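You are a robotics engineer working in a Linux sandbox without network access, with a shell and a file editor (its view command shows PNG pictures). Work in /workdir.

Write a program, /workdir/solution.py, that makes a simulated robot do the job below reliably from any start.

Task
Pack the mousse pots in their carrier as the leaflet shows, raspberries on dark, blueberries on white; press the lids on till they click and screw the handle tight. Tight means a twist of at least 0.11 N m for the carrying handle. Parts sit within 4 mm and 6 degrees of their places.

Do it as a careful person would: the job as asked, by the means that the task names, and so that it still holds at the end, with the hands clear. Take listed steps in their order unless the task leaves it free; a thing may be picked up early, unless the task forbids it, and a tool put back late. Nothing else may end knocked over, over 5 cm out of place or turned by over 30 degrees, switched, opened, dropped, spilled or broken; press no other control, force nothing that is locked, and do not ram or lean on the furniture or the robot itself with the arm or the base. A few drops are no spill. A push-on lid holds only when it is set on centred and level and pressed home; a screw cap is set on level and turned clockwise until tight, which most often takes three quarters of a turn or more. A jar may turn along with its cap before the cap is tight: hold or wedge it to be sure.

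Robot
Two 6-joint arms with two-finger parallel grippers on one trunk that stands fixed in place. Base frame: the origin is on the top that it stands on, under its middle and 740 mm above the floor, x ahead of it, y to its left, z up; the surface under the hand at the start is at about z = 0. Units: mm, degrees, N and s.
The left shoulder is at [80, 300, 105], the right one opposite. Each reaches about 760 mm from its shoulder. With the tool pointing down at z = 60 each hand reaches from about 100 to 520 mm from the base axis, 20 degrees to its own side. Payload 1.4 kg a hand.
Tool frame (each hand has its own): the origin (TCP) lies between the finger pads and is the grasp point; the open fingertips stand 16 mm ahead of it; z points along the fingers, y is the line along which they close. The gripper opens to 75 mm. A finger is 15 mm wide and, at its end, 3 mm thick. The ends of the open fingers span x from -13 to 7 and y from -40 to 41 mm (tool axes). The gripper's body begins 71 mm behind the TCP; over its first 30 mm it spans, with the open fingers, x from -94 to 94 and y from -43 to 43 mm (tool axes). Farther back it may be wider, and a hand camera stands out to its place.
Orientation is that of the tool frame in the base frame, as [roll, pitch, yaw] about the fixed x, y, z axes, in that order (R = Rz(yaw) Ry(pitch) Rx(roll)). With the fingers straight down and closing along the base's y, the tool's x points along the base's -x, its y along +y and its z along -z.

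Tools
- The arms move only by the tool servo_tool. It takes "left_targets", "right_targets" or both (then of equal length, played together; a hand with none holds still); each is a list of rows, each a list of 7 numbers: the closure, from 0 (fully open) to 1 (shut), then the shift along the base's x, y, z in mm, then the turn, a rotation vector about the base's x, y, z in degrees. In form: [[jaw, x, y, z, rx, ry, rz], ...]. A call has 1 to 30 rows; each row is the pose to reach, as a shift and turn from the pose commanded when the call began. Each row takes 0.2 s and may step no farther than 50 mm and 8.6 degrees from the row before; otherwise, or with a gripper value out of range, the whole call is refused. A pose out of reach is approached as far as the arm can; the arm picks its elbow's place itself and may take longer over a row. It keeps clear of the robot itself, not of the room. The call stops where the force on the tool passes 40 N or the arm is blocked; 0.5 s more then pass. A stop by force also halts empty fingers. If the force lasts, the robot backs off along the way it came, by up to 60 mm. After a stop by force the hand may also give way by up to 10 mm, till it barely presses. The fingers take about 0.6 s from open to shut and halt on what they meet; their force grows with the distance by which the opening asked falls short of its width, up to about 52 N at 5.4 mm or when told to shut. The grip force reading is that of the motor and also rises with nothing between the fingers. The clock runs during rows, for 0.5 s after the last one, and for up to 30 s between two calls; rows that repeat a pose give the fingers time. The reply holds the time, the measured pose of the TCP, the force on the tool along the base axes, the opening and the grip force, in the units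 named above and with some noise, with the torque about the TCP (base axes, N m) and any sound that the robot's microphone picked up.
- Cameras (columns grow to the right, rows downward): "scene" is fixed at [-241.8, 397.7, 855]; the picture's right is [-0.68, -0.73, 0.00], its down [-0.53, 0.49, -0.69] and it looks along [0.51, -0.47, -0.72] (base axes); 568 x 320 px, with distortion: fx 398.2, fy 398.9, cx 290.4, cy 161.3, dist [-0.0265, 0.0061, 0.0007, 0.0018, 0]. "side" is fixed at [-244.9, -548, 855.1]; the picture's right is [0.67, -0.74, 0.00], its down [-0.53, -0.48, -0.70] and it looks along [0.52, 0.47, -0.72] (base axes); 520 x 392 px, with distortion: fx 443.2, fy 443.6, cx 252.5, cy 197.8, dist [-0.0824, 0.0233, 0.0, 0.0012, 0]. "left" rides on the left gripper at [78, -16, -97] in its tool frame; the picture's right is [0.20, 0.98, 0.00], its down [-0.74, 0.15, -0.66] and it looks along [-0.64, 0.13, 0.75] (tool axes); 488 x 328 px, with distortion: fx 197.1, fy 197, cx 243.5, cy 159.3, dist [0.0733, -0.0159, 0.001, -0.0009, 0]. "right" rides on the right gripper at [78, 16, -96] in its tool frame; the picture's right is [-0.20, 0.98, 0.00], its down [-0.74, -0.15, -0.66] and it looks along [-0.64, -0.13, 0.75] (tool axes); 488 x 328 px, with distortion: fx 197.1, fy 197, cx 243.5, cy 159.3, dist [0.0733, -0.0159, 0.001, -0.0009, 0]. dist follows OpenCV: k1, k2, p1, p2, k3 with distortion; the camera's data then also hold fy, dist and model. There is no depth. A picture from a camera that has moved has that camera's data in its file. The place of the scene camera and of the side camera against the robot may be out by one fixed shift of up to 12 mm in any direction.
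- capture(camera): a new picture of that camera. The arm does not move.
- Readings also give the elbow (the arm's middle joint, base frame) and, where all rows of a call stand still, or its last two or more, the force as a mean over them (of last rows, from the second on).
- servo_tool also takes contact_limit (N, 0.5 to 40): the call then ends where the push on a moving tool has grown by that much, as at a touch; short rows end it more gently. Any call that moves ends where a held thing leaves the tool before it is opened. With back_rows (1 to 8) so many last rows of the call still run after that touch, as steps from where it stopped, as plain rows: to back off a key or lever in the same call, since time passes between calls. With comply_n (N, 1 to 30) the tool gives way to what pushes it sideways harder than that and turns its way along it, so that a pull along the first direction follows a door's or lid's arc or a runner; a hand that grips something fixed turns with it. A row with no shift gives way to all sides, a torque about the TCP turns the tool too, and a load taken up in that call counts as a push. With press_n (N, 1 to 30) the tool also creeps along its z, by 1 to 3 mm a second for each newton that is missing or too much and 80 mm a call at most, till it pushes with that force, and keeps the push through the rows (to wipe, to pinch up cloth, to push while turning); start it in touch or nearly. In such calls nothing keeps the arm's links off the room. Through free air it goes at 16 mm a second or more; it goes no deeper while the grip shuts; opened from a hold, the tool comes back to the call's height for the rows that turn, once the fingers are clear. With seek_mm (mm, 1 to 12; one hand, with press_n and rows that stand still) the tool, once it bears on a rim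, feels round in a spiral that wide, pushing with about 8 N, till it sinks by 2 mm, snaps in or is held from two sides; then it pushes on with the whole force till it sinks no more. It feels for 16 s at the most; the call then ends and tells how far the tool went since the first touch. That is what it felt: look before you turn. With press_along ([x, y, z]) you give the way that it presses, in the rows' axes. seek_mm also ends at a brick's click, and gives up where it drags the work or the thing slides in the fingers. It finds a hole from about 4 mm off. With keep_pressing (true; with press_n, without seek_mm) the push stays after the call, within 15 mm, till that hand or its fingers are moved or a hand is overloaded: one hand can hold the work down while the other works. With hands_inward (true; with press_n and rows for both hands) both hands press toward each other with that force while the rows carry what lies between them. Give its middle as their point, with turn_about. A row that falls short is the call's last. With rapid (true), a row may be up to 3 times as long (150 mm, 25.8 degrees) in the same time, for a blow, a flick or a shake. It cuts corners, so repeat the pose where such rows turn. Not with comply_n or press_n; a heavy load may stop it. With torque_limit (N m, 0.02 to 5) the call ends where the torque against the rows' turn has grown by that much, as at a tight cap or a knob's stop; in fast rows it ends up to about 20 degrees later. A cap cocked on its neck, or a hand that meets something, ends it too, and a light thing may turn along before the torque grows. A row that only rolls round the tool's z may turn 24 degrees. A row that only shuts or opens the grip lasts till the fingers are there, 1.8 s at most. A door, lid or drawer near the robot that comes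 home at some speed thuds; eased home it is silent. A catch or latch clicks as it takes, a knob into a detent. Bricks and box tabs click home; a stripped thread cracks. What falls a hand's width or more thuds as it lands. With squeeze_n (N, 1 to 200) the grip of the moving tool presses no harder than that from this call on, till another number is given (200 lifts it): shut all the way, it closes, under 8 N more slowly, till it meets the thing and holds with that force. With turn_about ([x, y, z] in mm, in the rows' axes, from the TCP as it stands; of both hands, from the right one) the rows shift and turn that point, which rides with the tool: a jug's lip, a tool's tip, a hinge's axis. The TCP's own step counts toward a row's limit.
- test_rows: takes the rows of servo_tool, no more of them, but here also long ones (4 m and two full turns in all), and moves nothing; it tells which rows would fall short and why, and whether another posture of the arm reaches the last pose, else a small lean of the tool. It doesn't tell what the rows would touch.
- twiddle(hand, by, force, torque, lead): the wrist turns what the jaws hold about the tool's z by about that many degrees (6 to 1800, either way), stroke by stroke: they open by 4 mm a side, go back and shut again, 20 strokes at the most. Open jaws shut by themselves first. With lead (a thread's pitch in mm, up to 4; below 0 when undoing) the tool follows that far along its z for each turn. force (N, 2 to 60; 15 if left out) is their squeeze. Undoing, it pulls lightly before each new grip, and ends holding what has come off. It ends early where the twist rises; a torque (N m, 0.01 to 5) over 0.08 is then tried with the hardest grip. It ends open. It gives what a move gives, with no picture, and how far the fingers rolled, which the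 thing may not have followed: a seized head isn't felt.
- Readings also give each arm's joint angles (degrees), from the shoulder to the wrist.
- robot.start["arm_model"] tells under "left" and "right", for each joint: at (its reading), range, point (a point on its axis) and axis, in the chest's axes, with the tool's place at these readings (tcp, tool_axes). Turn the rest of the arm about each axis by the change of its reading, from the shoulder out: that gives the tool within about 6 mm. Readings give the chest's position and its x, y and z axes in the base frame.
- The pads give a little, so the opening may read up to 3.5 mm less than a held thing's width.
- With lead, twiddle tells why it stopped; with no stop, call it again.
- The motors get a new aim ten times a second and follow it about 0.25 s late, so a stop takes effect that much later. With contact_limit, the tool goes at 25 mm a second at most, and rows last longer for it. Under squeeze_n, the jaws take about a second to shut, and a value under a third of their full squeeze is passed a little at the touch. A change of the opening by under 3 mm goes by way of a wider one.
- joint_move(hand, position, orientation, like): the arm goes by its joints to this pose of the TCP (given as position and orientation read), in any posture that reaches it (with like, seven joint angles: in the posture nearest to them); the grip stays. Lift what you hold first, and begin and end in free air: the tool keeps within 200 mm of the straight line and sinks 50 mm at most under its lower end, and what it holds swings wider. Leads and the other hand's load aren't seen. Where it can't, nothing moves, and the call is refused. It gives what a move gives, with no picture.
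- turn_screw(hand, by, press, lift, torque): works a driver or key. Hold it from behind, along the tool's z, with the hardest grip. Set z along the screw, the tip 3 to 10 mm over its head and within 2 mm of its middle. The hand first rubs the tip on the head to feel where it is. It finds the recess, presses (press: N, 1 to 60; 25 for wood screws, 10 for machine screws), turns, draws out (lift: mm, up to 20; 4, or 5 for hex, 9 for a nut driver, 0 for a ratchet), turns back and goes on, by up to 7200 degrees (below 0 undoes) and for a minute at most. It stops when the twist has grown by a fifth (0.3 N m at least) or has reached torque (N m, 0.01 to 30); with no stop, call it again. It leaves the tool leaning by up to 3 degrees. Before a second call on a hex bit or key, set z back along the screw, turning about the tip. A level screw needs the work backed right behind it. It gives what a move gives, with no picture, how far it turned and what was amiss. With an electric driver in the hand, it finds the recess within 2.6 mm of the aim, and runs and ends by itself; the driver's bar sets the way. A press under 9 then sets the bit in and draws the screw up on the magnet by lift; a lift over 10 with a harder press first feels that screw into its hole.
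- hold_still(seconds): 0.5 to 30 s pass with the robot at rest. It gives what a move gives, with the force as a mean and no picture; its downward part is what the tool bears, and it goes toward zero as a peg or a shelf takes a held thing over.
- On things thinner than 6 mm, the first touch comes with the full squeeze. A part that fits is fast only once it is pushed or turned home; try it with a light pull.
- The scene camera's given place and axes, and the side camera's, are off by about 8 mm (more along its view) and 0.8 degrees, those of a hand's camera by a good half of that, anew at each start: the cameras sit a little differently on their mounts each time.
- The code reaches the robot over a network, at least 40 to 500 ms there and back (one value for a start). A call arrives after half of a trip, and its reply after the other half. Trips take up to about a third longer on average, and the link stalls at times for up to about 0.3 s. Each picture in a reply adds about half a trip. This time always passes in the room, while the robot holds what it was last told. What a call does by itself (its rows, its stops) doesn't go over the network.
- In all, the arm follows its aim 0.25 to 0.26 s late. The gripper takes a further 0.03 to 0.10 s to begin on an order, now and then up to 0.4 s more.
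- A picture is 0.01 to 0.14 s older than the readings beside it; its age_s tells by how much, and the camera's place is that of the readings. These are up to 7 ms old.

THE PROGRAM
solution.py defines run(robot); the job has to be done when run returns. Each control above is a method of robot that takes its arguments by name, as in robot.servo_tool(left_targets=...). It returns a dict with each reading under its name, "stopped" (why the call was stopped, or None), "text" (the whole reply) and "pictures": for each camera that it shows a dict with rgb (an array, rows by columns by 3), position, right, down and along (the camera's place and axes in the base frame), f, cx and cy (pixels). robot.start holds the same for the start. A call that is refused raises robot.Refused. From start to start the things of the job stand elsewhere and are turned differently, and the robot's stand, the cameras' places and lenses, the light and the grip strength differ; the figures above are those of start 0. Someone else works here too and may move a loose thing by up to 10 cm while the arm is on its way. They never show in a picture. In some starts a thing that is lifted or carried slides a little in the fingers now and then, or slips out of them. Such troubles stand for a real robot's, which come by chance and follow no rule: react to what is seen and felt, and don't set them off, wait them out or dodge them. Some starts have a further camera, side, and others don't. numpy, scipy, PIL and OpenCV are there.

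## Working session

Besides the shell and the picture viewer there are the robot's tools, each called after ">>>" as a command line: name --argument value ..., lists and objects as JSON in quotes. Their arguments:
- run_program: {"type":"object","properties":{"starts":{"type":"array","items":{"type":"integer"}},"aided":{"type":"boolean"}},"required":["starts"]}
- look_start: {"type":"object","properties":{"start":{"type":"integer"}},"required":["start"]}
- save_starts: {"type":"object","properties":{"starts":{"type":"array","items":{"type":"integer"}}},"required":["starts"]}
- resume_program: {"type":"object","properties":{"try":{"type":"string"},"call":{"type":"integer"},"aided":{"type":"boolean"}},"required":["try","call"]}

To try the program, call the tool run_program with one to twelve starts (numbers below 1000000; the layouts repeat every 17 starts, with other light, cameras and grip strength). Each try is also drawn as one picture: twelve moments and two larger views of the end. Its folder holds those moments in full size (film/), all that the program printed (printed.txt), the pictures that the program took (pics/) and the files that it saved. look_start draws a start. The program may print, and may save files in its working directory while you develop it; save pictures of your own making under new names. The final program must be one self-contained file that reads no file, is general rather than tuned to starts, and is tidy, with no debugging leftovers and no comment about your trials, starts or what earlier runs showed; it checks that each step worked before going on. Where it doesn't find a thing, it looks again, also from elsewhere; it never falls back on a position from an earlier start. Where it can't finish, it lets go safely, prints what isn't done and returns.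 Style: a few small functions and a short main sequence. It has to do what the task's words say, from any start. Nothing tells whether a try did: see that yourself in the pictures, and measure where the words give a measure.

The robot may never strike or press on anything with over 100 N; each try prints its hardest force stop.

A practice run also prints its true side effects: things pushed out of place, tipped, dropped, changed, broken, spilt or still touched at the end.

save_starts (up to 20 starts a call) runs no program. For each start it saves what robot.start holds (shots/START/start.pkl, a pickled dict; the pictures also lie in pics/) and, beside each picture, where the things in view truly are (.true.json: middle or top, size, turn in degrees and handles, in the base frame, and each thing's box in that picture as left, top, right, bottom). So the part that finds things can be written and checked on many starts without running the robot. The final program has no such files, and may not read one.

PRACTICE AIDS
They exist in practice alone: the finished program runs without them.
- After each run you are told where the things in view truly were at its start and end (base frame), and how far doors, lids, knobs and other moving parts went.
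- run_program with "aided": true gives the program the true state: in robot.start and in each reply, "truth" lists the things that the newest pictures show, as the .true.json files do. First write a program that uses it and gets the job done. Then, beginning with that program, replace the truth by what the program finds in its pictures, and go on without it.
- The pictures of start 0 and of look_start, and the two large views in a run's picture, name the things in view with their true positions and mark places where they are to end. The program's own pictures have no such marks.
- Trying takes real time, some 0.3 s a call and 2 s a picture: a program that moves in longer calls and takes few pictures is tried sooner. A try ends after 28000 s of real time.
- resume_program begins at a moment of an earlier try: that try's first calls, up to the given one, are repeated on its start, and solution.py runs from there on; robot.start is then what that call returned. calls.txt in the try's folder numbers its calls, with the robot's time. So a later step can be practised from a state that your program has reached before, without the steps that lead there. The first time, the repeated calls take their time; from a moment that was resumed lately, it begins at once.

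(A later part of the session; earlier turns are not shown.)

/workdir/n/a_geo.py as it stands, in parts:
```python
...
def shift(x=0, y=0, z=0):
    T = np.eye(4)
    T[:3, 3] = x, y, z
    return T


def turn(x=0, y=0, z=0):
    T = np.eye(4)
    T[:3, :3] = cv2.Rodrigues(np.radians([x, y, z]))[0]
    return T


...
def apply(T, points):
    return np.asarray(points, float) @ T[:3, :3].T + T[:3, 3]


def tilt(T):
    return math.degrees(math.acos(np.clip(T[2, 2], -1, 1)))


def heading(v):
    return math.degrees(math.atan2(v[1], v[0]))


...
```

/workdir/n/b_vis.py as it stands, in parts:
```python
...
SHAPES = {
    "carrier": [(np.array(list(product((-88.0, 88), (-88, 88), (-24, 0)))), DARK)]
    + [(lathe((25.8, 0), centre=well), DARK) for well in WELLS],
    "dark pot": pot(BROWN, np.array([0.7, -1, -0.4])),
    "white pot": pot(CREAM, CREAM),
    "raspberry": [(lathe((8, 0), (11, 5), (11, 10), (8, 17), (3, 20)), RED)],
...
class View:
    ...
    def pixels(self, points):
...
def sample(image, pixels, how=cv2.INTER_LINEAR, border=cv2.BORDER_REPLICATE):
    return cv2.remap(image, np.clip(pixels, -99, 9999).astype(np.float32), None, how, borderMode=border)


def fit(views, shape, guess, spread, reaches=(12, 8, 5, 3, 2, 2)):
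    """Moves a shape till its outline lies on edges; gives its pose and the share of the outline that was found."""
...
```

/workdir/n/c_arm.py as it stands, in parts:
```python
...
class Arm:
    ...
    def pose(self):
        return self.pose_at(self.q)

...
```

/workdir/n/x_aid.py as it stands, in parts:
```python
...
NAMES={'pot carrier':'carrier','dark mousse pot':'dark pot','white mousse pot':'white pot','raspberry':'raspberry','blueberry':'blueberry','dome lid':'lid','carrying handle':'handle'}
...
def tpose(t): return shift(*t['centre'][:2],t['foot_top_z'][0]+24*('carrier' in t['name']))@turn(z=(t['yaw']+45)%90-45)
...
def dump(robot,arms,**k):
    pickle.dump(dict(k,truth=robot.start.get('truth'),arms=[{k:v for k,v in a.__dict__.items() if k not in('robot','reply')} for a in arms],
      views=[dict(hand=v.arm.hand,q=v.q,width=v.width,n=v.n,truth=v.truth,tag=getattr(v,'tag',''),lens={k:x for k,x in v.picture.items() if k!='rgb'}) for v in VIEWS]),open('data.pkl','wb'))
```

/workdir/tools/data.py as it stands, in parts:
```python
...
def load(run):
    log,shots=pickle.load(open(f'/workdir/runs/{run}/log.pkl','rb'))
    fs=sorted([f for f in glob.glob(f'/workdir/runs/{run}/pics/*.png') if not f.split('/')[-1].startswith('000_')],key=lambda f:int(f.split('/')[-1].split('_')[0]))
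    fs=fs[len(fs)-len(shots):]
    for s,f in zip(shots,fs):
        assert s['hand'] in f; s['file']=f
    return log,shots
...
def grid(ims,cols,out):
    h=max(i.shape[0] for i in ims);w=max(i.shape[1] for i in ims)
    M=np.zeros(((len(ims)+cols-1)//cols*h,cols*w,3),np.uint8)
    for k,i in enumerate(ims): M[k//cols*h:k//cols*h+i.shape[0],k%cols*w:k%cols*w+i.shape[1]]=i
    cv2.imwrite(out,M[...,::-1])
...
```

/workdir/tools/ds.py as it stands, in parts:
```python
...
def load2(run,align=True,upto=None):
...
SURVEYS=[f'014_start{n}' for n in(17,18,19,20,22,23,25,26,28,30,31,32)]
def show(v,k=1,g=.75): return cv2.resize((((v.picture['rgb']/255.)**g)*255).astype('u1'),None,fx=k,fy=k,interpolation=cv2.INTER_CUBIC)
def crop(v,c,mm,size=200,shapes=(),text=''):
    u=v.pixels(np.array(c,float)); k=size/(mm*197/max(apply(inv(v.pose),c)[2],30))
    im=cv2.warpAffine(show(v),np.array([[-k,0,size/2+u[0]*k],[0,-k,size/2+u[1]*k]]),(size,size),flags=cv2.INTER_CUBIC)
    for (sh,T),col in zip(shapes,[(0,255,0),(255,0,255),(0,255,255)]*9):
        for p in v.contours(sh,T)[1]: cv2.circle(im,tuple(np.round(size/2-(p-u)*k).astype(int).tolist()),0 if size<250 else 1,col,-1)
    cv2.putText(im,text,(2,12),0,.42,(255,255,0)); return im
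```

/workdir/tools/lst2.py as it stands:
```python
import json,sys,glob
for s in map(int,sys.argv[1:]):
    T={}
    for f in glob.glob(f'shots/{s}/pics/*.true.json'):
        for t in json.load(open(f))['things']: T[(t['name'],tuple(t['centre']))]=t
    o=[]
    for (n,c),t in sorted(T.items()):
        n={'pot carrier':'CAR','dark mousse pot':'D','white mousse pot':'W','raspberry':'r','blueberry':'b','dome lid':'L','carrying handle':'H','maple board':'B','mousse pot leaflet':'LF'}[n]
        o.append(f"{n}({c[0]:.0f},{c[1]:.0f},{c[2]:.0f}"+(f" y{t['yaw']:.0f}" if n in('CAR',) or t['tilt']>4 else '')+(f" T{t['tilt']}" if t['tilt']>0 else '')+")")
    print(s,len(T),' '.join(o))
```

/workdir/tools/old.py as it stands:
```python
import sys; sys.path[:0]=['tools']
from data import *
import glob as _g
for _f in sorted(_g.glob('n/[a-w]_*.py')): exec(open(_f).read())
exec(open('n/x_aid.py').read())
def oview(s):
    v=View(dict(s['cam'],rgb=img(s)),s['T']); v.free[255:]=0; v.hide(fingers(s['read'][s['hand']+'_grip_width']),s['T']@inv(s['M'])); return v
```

View /workdir/start0/pics/000_scene.png

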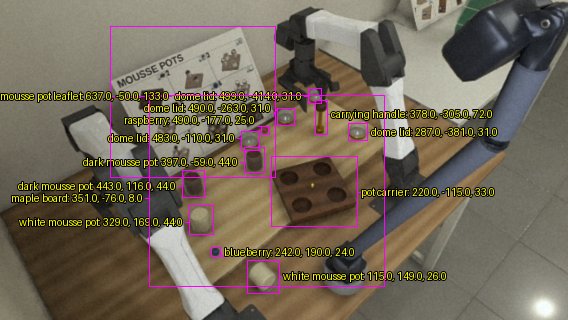

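```bash
cd /workdir && python3 tools/lst2.py 0 1 2 3 4 5 6 7 8 9 10 11 12 13 14 15 16; cat > tools/h1.py <<'E'
from ds import *
import sys
V,arms,d=load2(sys.argv[1])
for t in d['all']: print(t)
grid([show(v,.66)[::-1,::-1] for v in V[2:24]],5,'v/a.png')
E
rm -f v/*.png; python3 tools/h1.py 014_start19
```

```text
0 16 b(242,190,24) b(317,284,24) H(378,-305,72 T1) D(397,-59,44) D(443,116,44) L(287,-381,31) L(483,-110,31) L(490,-263,31) L(499,-414,31) B(351,-76,8) LF(637,-50,133) CAR(220,-115,33 y-113) r(386,242,25) r(490,-177,25) W(115,149,26 y85 T88) W(329,169,44)
1 16 b(235,22,24) b(302,342,9) H(390,-350,72) D(220,299,44) D(431,106,44) L(198,-63,31) L(248,-354,31) L(380,-259,31) L(456,-202,31) B(353,-65,8) LF(631,-115,133) CAR(364,-29,33 y93) r(156,6,10) r(327,149,25) W(401,333,35 y-94 T22) W(495,216,44)
2 16 b(279,345,9 y45 T180) b(317,258,24) H(453,-223,72) D(141,164,26 y104 T88) D(317,129,44) L(203,-73,31) L(239,-396,31) L(346,-428,31) L(487,-105,31) B(358,-70,8) LF(642,-60,133) CAR(235,-225,33 y171) r(215,31,25) r(494,-26,25) W(169,257,35 y38 T22) W(436,299,44)
3 15 b(325,273,24) b(405,276,24) H(170,-83,57) D(159,200,29) D(474,50,44) L(172,18,24 y67 T20) L(317,-251,31) L(470,-310,31) L(480,-151,31) B(353,40,8) LF(636,20,133) CAR(315,29,33 y175) r(449,165,25) W(316,371,44) W(500,357,44)
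4 16 b(197,164,24) b(494,210,24) H(475,-383,72) D(289,99,44) D(486,-212,44) L(195,-69,31) L(242,-408,31) L(267,-323,31) L(558,-337,16) B(353,-60,8) LF(633,-23,133) CAR(409,-57,33 y-101) r(263,19,25) r(273,-101,25) W(379,287,44) W(467,120,44)
5 16 b(154,511,9) b(452,582,24) H(490,59,72) D(391,363,44) D(474,367,44) L(179,-18,26 y58 T27) L(373,-58,31) L(481,240,31) L(556,-39,16) B(353,240,8) LF(633,241,133) CAR(229,226,33 y-99) r(274,532,25) r(355,292,25) W(196,677,26 y-168 T88) W(201,401,44)
6 16 b(178,150,10 y67 T111) b(297,263,24) H(505,-15,72) D(167,37,29) D(311,439,35 y-8 T21) L(175,-203,25 y79 T22) L(281,-309,31) L(395,-281,31) L(494,-221,31) B(353,40,8) LF(652,35,133) CAR(333,40,33 y-90) r(452,246,25) r(470,180,25) W(206,252,44) W(304,335,44)
7 15 b(303,37,24) b(480,272,24) H(334,-337,72) D(221,349,29) D(342,110,44) L(373,-424,31) L(428,-52,31) L(479,-150,31) L(541,-330,24 y-72 T20) B(354,-75,8) LF(640,-60,133) CAR(268,-106,33 y101) r(347,210,25) W(226,35,44) W(329,289,44)
8 16 b(203,8,24) b(353,297,10 y6 T112) H(510,-371,72) D(164,-87,29) D(392,200,44) L(180,-225,25 y-7 T23) L(251,-335,31) L(266,-234,31) L(480,-245,31) B(350,-91,8) LF(652,-130,133) CAR(330,-92,33 y-87) r(332,-242,25) r(341,104,25) W(219,241,44) W(559,209,26 y92 T88)
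9 16 b(166,357,9 y54 T180) b(265,423,10 y-169 T72) H(479,-276,72) D(290,337,44) D(336,189,44) L(238,-130,31) L(407,-319,31) L(471,-122,31) L(482,28,31) B(353,40,8) LF(636,52,133) CAR(306,5,33 y-180) r(177,111,10) r(182,305,10) W(130,192,26 y-87 T88) W(372,393,44)
10 16 b(338,191,24) b(447,242,24) H(501,-128,72) D(134,56,26 y-97 T88) D(346,306,29) L(289,-219,31) L(379,-435,31) L(405,-345,31) L(463,-431,31) B(353,-90,8) LF(640,-110,133) CAR(333,-89,33 y-92) r(209,-128,25) r(398,97,25) W(266,271,44) W(462,47,44)
11 16 b(264,335,9) b(361,29,24) H(335,-365,31 y-152 T87) D(353,129,44) D(392,-41,44) L(259,-405,31) L(379,-260,31) L(473,-216,31) L(492,-125,31) B(353,-60,8) LF(640,-60,133) CAR(214,-72,33 y153) r(146,120,10 y-90 T90) r(500,140,25) W(385,304,44) W(444,49,44)
12 16 b(202,328,9) b(455,287,24) H(508,-334,72) D(274,294,44) D(379,244,44) L(234,-204,31) L(250,-361,31) L(316,-229,31) L(455,-402,31) B(353,-60,8) LF(648,-53,133) CAR(333,-60,33 y-90) r(161,110,10) r(180,206,10) W(199,-16,44) W(494,14,44)
13 16 b(202,-180,24) b(341,116,24) H(291,-469,72) D(227,302,29) D(305,298,29) L(179,-386,26 y75 T25) L(245,-282,31) L(354,-293,31) L(459,-383,31) B(353,-110,8) LF(629,-94,133) CAR(395,-89,33 y-166) r(211,-75,25) r(226,66,25) W(166,229,29) W(383,231,44)
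14 16 b(274,157,24) b(521,180,10 y5 T72) H(186,-214,72) D(201,236,44) D(488,118,44) L(263,-234,31) L(391,-327,31) L(460,-73,31) L(478,-166,31) B(342,-77,8) LF(650,-76,133) CAR(276,-62,33 y173) r(323,208,25) r(410,194,25) W(121,97,26 y92 T88) W(336,272,44)
15 16 b(370,190,24) b(529,279,9) H(165,-120,57) D(158,315,29) D(214,440,35 y72 T20) L(196,60,31) L(349,-181,31) L(415,-304,31) L(502,-268,31) B(353,39,8) LF(630,34,133) CAR(333,39,33 y-90) r(313,443,10) r(498,144,25) W(168,228,29) W(385,395,44)
16 16 b(306,139,24) b(317,303,24) H(452,-361,72) D(417,304,44) D(512,217,44) L(218,-203,31) L(327,-243,31) L(459,-204,31) L(472,-118,31) B(353,-60,8) LF(648,-58,133) CAR(333,-60,33 y-90) r(246,305,25) r(501,-45,25) W(130,48,26 y90 T88) W(421,113,44)
{'name': 'pot carrier', 'centre': [235.0, -225.0, 33.0], 'size': [176.0, 176.0, 36.0], 'yaw': 171.0, 'tilt': 0, 'foot_top_z': [15.0, 51.0]}
{'name': 'dark mousse pot', 'centre': [317.0, 129.0, 44.0], 'size': [53.0, 53.0, 58.0], 'yaw': 83.0, 'tilt': 0, 'foot_top_z': [15.0, 73.0]}
{'name': 'raspberry', 'centre': [215.0, 31.0, 25.0], 'size': [22.0, 22.0, 20.0], 'yaw': -115.0, 'tilt': 0, 'foot_top_z': [15.0, 36.0]}
{'name': 'white mousse pot', 'centre': [436.0, 299.0, 44.0], 'size': [53.0, 53.0, 58.0], 'yaw': -44.0, 'tilt': 0, 'foot_top_z': [15.0, 73.0]}
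{'name': 'blueberry', 'centre': [317.0, 258.0, 24.0], 'size': [21.0, 21.0, 17.0], 'yaw': 3.0, 'tilt': 0, 'foot_top_z': [15.0, 32.0]}
{'name': 'white mousse pot', 'centre': [169.0, 257.0, 35.0], 'size': [53.0, 53.0, 58.0], 'yaw': 38.0, 'tilt': 22, 'foot_top_z': [-5.0, 76.0]}
{'name': 'blueberry', 'centre': [279.0, 345.0, 9.0], 'size': [21.0, 21.0, 17.0], 'yaw': 45.0, 'tilt': 180, 'foot_top_z': [0.0, 17.0]}
{'name': 'dark mousse pot', 'centre': [141.0, 164.0, 26.0], 'size': [53.0, 53.0, 58.0], 'yaw': 104.0, 'tilt': 88, 'foot_top_z': [-6.0, 57.0]}
{'name': 'raspberry', 'centre': [494.0, -26.0, 25.0], 'size': [22.0, 22.0, 20.0], 'yaw': 139.0, 'tilt': 0, 'foot_top_z': [15.0, 36.0]}
{'name': 'dome lid', 'centre': [203.0, -73.0, 31.0], 'size': [54.0, 54.0, 32.0], 'yaw': 107.0, 'tilt': 0, 'foot_top_z': [15.0, 47.0]}
{'name': 'dome lid', 'centre': [346.0, -428.0, 31.0], 'size': [54.0, 54.0, 32.0], 'yaw': 173.0, 'tilt': 0, 'foot_top_z': [15.0, 47.0]}
{'name': 'dome lid', 'centre': [487.0, -105.0, 31.0], 'size': [54.0, 54.0, 32.0], 'yaw': 145.0, 'tilt': 0, 'foot_top_z': [15.0, 47.0]}
{'name': 'dome lid', 'centre': [239.0, -396.0, 31.0], 'size': [54.0, 54.0, 32.0], 'yaw': -159.0, 'tilt': 0, 'foot_top_z': [15.0, 47.0]}
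{'name': 'carrying handle', 'centre': [453.0, -223.0, 72.0], 'size': [36.0, 36.0, 114.0], 'yaw': -17.0, 'tilt': 0, 'foot_top_z': [15.0, 129.0]}
{'name': 'maple board', 'centre': [358.0, -70.0, 8.0], 'size': [740.0, 320.0, 15.0], 'yaw': -90.0, 'tilt': 0, 'foot_top_z': [0.0, 15.0]}
{'name': 'mousse pot leaflet', 'centre': [642.0, -60.0, 133.0], 'size': [420.0, 193.0, 265.0], 'yaw': -90.0, 'tilt': 0, 'foot_top_z': [0.0, 265.0]}
```

View /workdir/v/a.png

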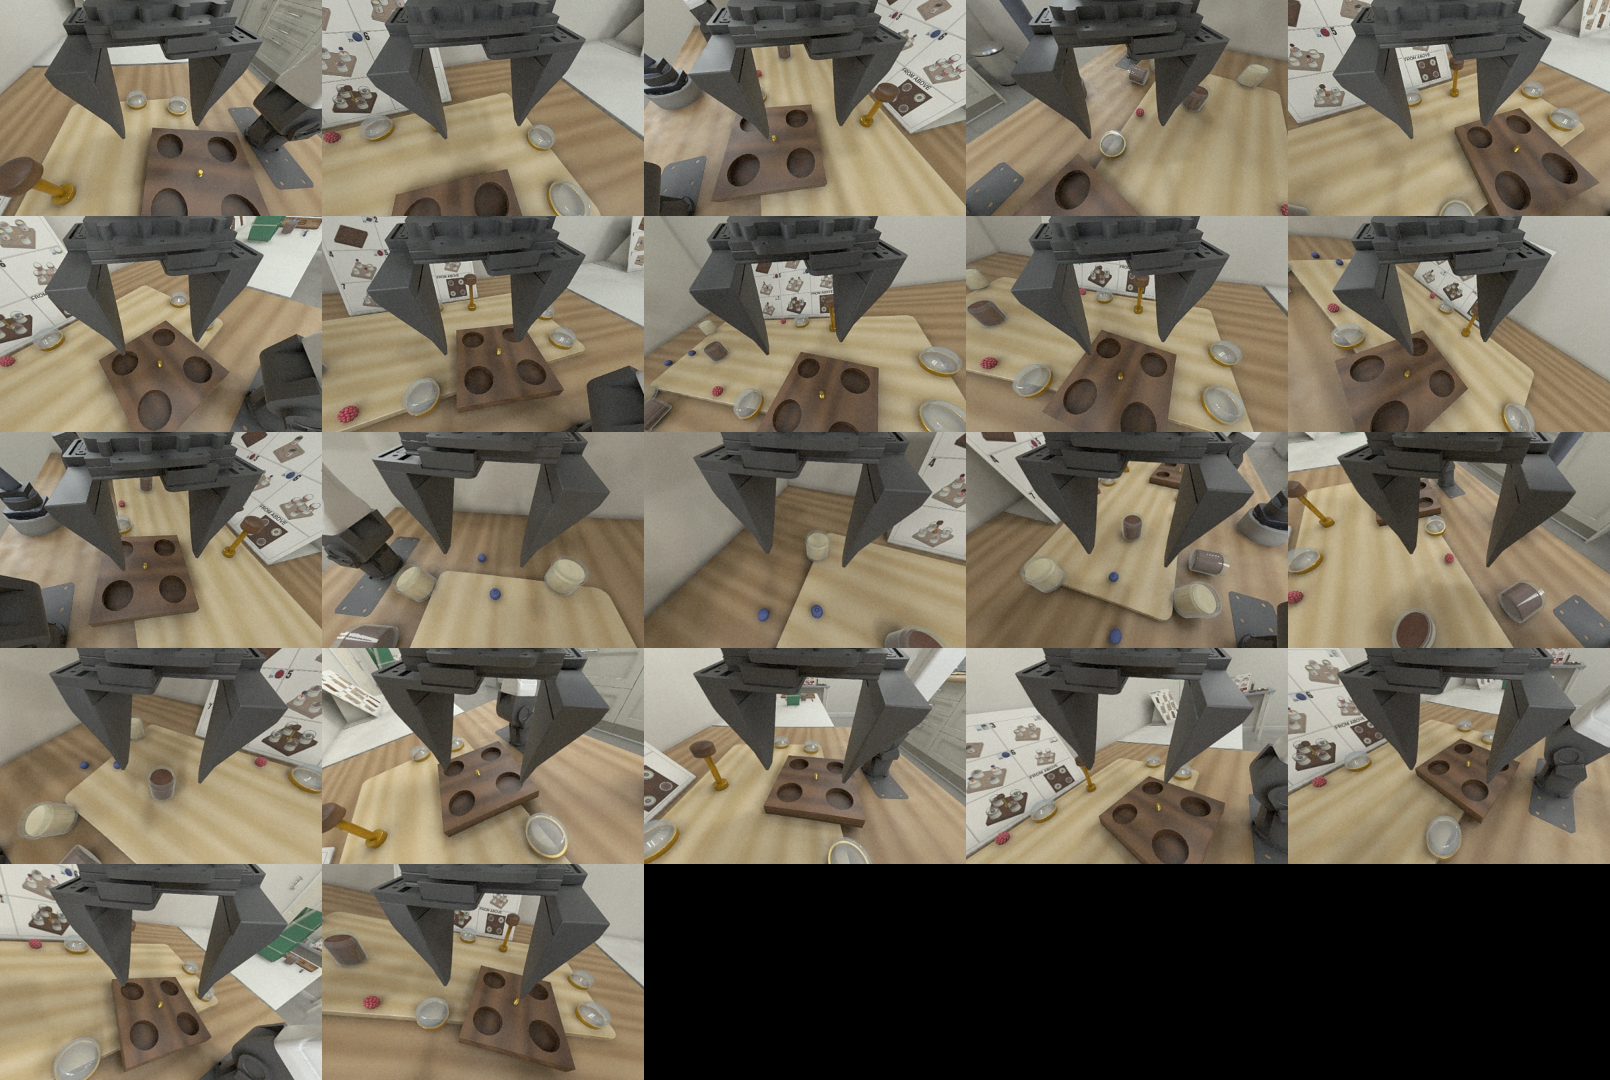

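```bash
cd /workdir && cat > tools/h2.py <<'E'
from ds import *
ims=[]
for run in SURVEYS:
    V,arms,d=load2(run)
    for t in d['all']:
        if 'mousse pot'==t['name'][-10:] and t['tilt']>80:
            c=np.array(t['centre']); L=[v for v in V[2:] if sample(v.free,v.pixels(c[None,None]),0,0)[0,0]]
            L.sort(key=lambda v:norm(v.pose[:3,3]-c))
            ims+=[crop(v,c,110,250,text=run[4:]+' '+str(t['yaw'])) for v in (L*6)[:6]]
grid(ims,6,'v/a.png')
E
rm -f v/*.png; python3 tools/h2.py
```

```text
(no output)
```

View /workdir/v/a.png

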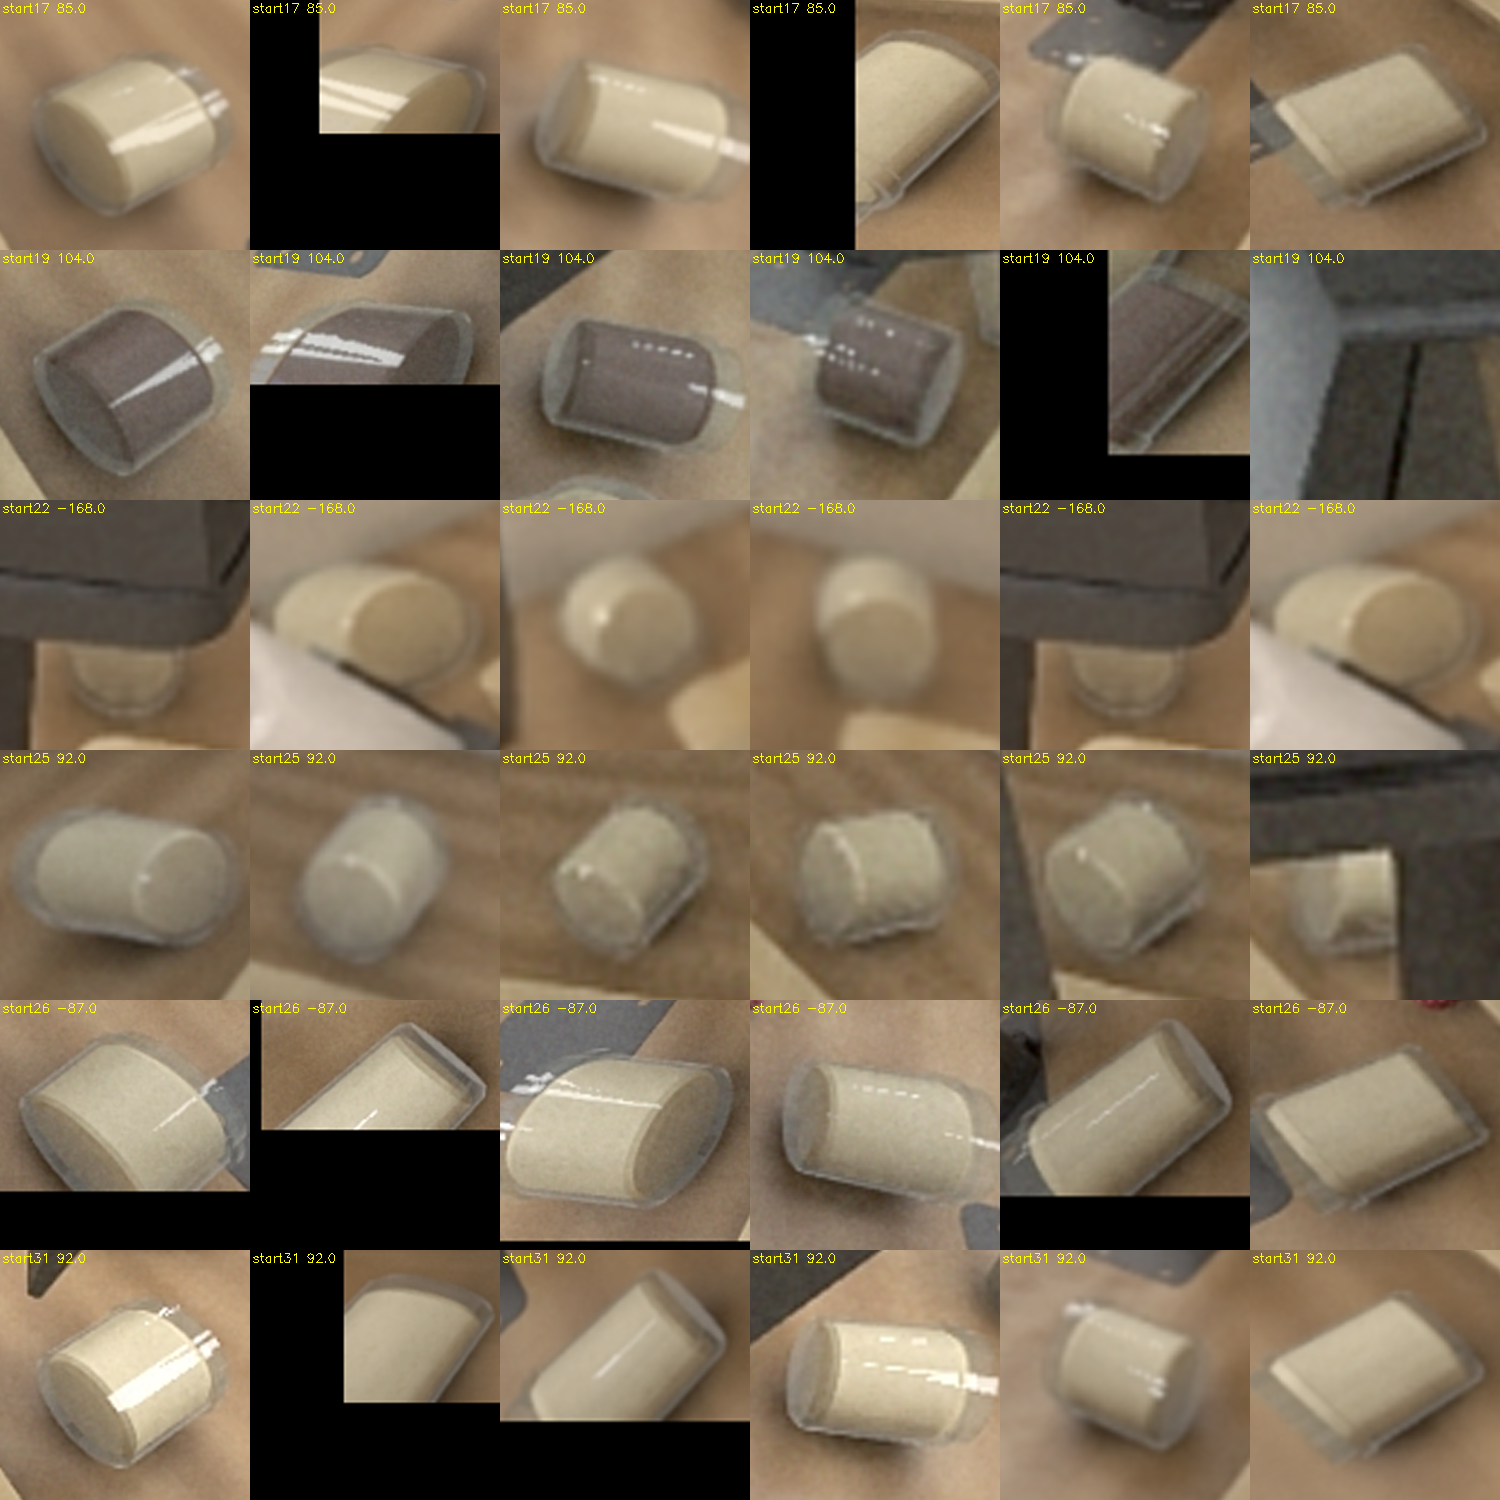

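```bash
cd /workdir && cat > tools/h3.py <<'E'
from ds import *
acc={}
a=np.linspace(0,2*np.pi,48,endpoint=False)
for run in SURVEYS:
    V,arms,d=load2(run)
    for v in V: v.log=np.log(v.rgb+.02)
    for t in d['all']:
        k=NAMES.get(t['name'])
        if k in(None,'carrier') or t['tilt']>2: continue
        P=tpose(t); c=np.array(t['centre']); H=t['size'][2]; R=t['size'][0]/2
        L=[v for v in V[2:] if sample(v.free,v.pixels(c[None,None]),0,0)[0,0] and norm(v.pose[:3,3]-c)<340]
        if len(L)<2: continue
        P,f=fit(L,SHAPES[k],P,(3,3,.01,.01,.01,.01),(3,2,2))
        z,r=np.mgrid[H+6:-6:-.5,0.5:R+5:.5]
        X=np.stack([r[...,None]*np.cos(a),r[...,None]*np.sin(a),z[...,None]+0*a],-1).reshape(-1,48,3)
        for v in L:
            u=v.pixels(apply(P,X)); n=(np.roll(u,-1,1)-np.roll(u,1,1))[...,::-1]*(1,-1); n/=norm(n,axis=-1,keepdims=True)
            n*=np.sign(((u-u.mean(1,keepdims=True))*n).sum(-1,keepdims=True))
            g=(sample(v.log,u-.5*n)-sample(v.log,u+.5*n))*(sample(v.free,u,0,0)>0)[...,None]
            cam=apply(inv(P),v.pose[:3,3]); cs=np.cos(a-np.arctan2(cam[1],cam[0]))
            G=np.stack([g[:,m].mean(1).reshape(*r.shape,3) for m in(cs>.1,cs<-.1)])
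            acc.setdefault(k,[]).append(G)
pickle.dump({k:np.mean(x,0) for k,x in acc.items()},open('v/g.pkl','wb'))
E
python3 tools/h3.py; cat > tools/h4.py <<'E'
from ds import *
from scipy.ndimage import maximum_filter
A=pickle.load(open('v/g.pkl','rb')); ims=[]
for k,G in A.items():
    H=G.shape[1]/2-12
    for s,g in zip('nf',G):
        m=norm(g,axis=-1)+2*norm(g-g.mean(-1,keepdims=True),axis=-1); pk=np.argwhere((m==maximum_filter(m,5))&(m>.15*m.max()))
        print(k,s,[((j+1)/2,H+6-i/2,(g[i,j]*100).round().tolist()) for i,j in sorted(pk.tolist(),key=lambda p:-m[tuple(p)])[:6]])
        l=g.mean(-1,keepdims=True); im=np.clip(128+(l+2.5*(g-l))/m.max()*200,0,255).astype('u1'); f=450/im.shape[0]; im=cv2.resize(im,None,fx=f,fy=f); cv2.putText(im,k+s,(2,12),0,.5,(255,255,0)); ims.append(im)
grid(ims,6,'v/a.png')
E
rm -f v/*.png; python3 tools/h4.py
```

```text
dark pot n [(20.0, 58.5, [-6.0, -11.0, -13.0]), (25.5, 4.0, [1.0, 3.0, 7.0]), (22.0, 6.5, [-8.0, -9.0, -8.0]), (5.5, 43.0, [-2.0, -4.0, -5.0]), (1.5, 39.5, [-2.0, -4.0, -5.0]), (22.5, 30.5, [-4.0, -4.0, -4.0])]
dark pot f [(21.0, 50.0, [-13.0, -19.0, -20.0]), (23.5, 59.0, [0.0, 2.0, 5.0]), (0.5, 37.5, [2.0, 4.0, 5.0]), (0.5, 20.5, [-3.0, -3.0, -4.0])]
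raspberry n [(9.5, 2.5, [-4.0, -19.0, -15.0]), (0.5, 25.0, [3.0, 12.0, 8.0]), (4.5, 19.0, [4.0, 7.0, 8.0]), (1.5, 19.5, [-5.0, -7.0, -7.0]), (6.0, 17.0, [-0.0, -4.0, -3.0])]
raspberry f [(9.5, 13.5, [-4.0, -20.0, -13.0]), (2.0, 23.0, [-4.0, -14.0, -9.0]), (0.5, -5.5, [-2.0, 2.0, -2.0]), (0.5, 12.5, [-1.0, -3.0, -3.0])]
blueberry n [(9.5, 5.5, [-26.0, -20.0, -4.0]), (0.5, 23.0, [11.0, 9.0, 2.0]), (3.5, 17.0, [-7.0, -7.0, -6.0])]
blueberry f [(9.0, 12.5, [-26.0, -20.0, -3.0]), (0.5, -5.5, [4.0, 2.0, -3.0])]
white pot n [(25.5, 4.0, [1.0, 3.0, 7.0]), (27.0, 50.5, [2.0, 3.0, 4.0]), (25.5, 61.5, [2.0, 3.0, 4.0]), (23.0, 46.5, [4.0, 4.0, 4.0]), (22.5, 56.0, [3.0, 4.0, 4.0]), (27.0, 44.5, [1.0, 2.0, 3.0])]
white pot f [(21.5, 50.5, [9.0, 10.0, 10.0]), (24.0, 58.5, [1.0, 3.0, 6.0]), (28.5, 44.0, [3.0, 4.0, 5.0]), (0.5, 12.5, [-2.0, -2.0, -2.0]), (0.5, 7.5, [-2.0, -2.0, -2.0]), (27.5, 19.5, [1.0, 1.0, 2.0])]
lid n [(26.0, 8.0, [8.0, 12.0, 26.0]), (27.5, 2.0, [-2.0, -5.0, -18.0])]
lid f [(24.5, 25.0, [-0.0, 2.0, 7.0]), (24.0, 9.5, [-6.0, -7.0, -6.0]), (23.0, 3.0, [-1.0, 1.0, 3.0]), (18.0, -0.5, [2.0, 2.0, 2.0]), (1.0, 37.0, [-1.0, -2.0, -2.0]), (4.0, 34.0, [-1.0, -2.0, -2.0])]
handle n [(12.5, 0.5, [-4.0, -10.0, -38.0]), (5.0, 14.0, [-5.0, -9.0, -30.0]), (5.5, 63.0, [-3.0, -6.0, -19.0]), (5.5, 57.5, [-3.0, -6.0, -18.0]), (5.5, 66.5, [-3.0, -6.0, -18.0]), (17.0, 92.0, [-16.0, -20.0, -21.0])]
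handle f [(5.5, 14.5, [-3.0, -5.0, -21.0]), (13.5, 13.5, [-1.0, -3.0, -19.0]), (5.5, 57.5, [-2.0, -5.0, -18.0]), (5.5, 24.5, [-2.0, -4.0, -17.0]), (5.5, 64.0, [-1.0, -3.0, -16.0]), (5.5, 46.0, [-2.0, -4.0, -16.0])]
```

View /workdir/v/a.png

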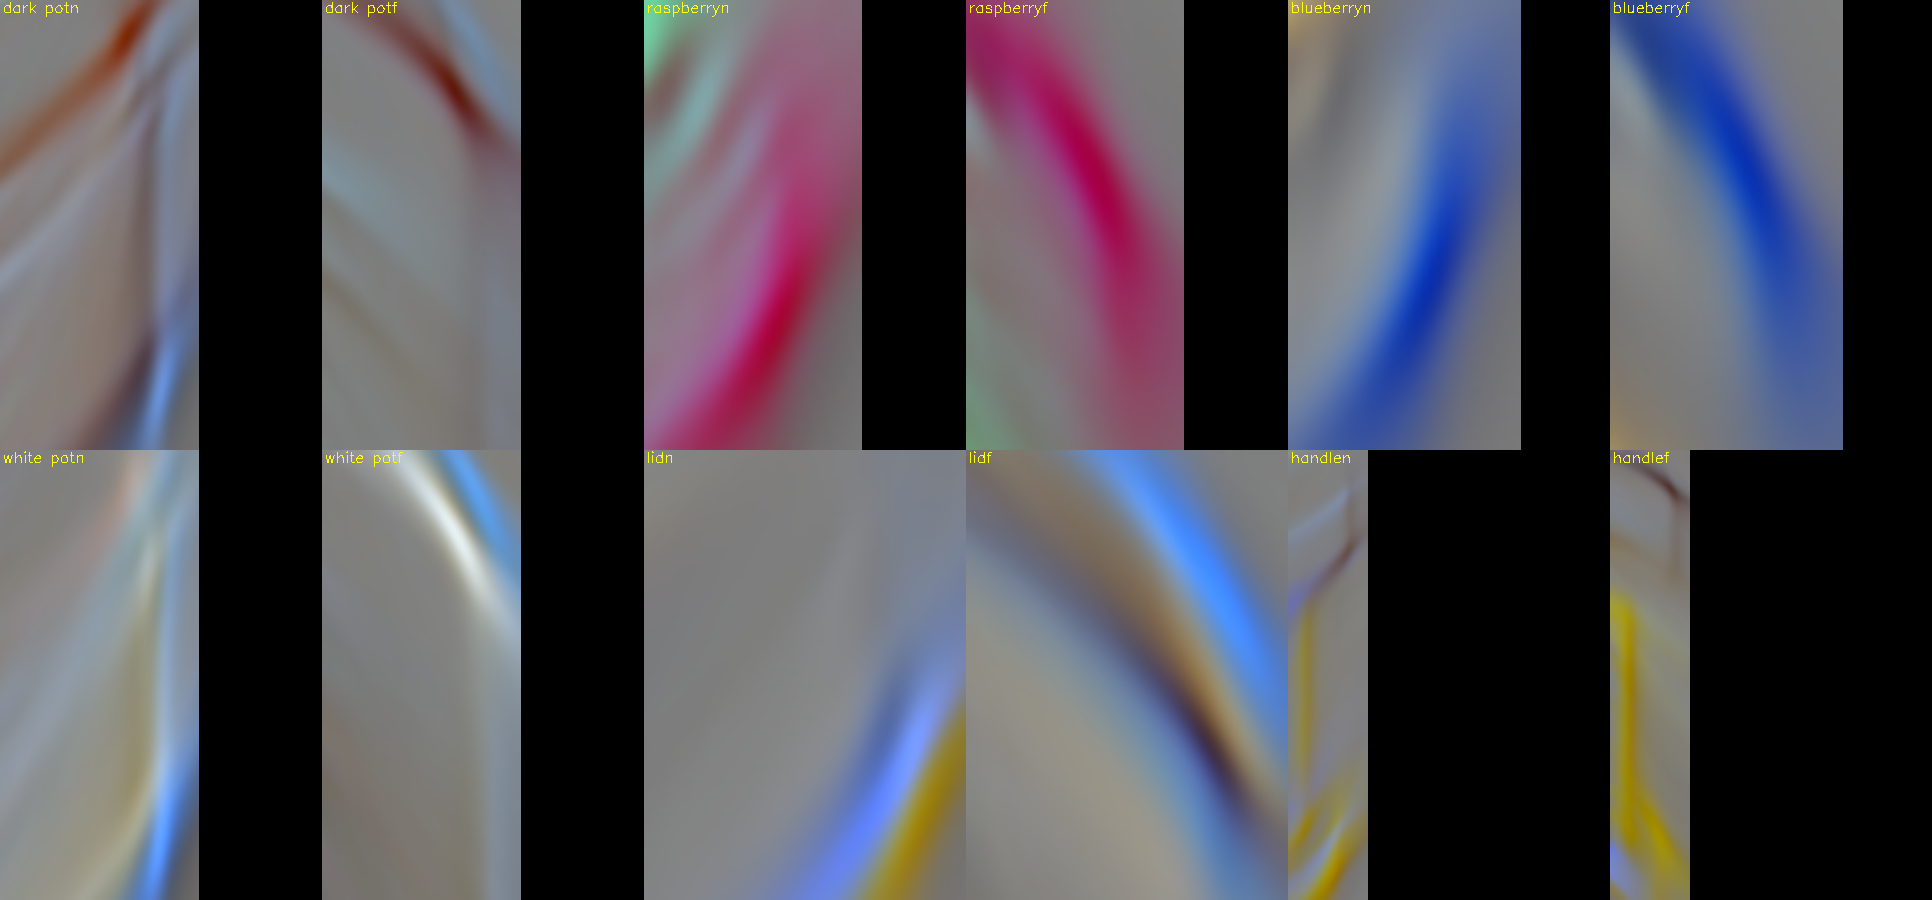

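```bash
cd /workdir && cat > tools/h5.py <<'E'
from ds import *
S=[]
def lying(c,h,t=88): return shift(*c)@turn(z=h)@turn(y=t)@shift(z=-29)
for run in SURVEYS:
    V,arms,d=load2(run)
    for t in d['all']:
        k=NAMES.get(t['name'])
        if k not in('dark pot','white pot') or 2<t['tilt']<80: continue
        c=np.array(t['centre']); L=[v for v in V[2:] if sample(v.free,v.pixels(c[None,None]),0,0)[0,0] and norm(v.pose[:3,3]-c)<360]
        if len(L)<2: continue
        for v in L: v.log=np.log(v.rgb+.02)
        if t['tilt']<3: P=tpose(t); sp=(3,3,.01,.01,.01,.01)
        else:
            sp=(5,5,5,8,8,.1); R=[fit(L,SHAPES[k],lying(c,h),sp,(8,5,3,2,2)) for h in range(0,360,30)]; P=max(R,key=lambda r:r[1])[0]
            print(run,k,t['yaw'],len(L),[(round(heading(r[0][:3,2])),round(r[1],2)) for r in R],apply(P,(0,0,29))-c,tilt(P))
        S.append([k,L,P,sp,c])
def show_all():
    ims=[]
    for k,L,P,sp,c in S:
        if tilt(P)>50: ims+=[crop(v,c,100,300,[(SHAPES[k],P)]) for v in (sorted(L,key=lambda v:norm(v.pixels(c)-(244,130)))*3)[:3]]
    for k,L,P,sp,c in S[:9]: ims+=[crop(v,c,100,300,[(SHAPES[k],P)]) for v in (sorted(L,key=lambda v:norm(v.pixels(c)-(244,130)))*3)[:1]]
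    grid(ims[:18],6,'v/a.png')
if __name__=='__main__': show_all()
E
rm -f v/*.png; python3 tools/h5.py
```

```text
014_start17 white pot 85.0 3 [(0, np.float64(0.19)), (13, np.float64(0.13)), (56, np.float64(0.07)), (88, np.float64(0.08)), (126, np.float64(0.06)), (177, np.float64(0.2)), (178, np.float64(0.21)), (-166, np.float64(0.12)), (-118, np.float64(0.06)), (-91, np.float64(0.1)), (-52, np.float64(0.07)), (-10, np.float64(0.15))] [-2.97 -0.32 -4.6 ] 90.56012348018277
014_start19 dark pot 104.0 3 [(2, np.float64(0.21)), (8, np.float64(0.16)), (66, np.float64(0.07)), (90, np.float64(0.11)), (122, np.float64(0.08)), (172, np.float64(0.17)), (-179, np.float64(0.23)), (-164, np.float64(0.12)), (-117, np.float64(0.07)), (-88, np.float64(0.09)), (-56, np.float64(0.08)), (-16, np.float64(0.11))] [-1.39  0.26 -3.54] 88.31359241088894
014_start26 white pot -87.0 4 [(1, np.float64(0.17)), (14, np.float64(0.13)), (60, np.float64(0.05)), (88, np.float64(0.05)), (127, np.float64(0.07)), (163, np.float64(0.09)), (-177, np.float64(0.19)), (-171, np.float64(0.16)), (-124, np.float64(0.06)), (-89, np.float64(0.08)), (-53, np.float64(0.06)), (-22, np.float64(0.07))] [ 0.05  0.24 -0.31] 83.91213898172077
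014_start31 white pot 92.0 2 [(2, np.float64(0.28)), (7, np.float64(0.27)), (56, np.float64(0.08)), (95, np.float64(0.12)), (111, np.float64(0.1)), (172, np.float64(0.23)), (-179, np.float64(0.27)), (-172, np.float64(0.23)), (-130, np.float64(0.09)), (-91, np.float64(0.14)), (-74, np.float64(0.08)), (-19, np.float64(0.2))] [0.42 1.32 0.29] 92.83896772103232
```

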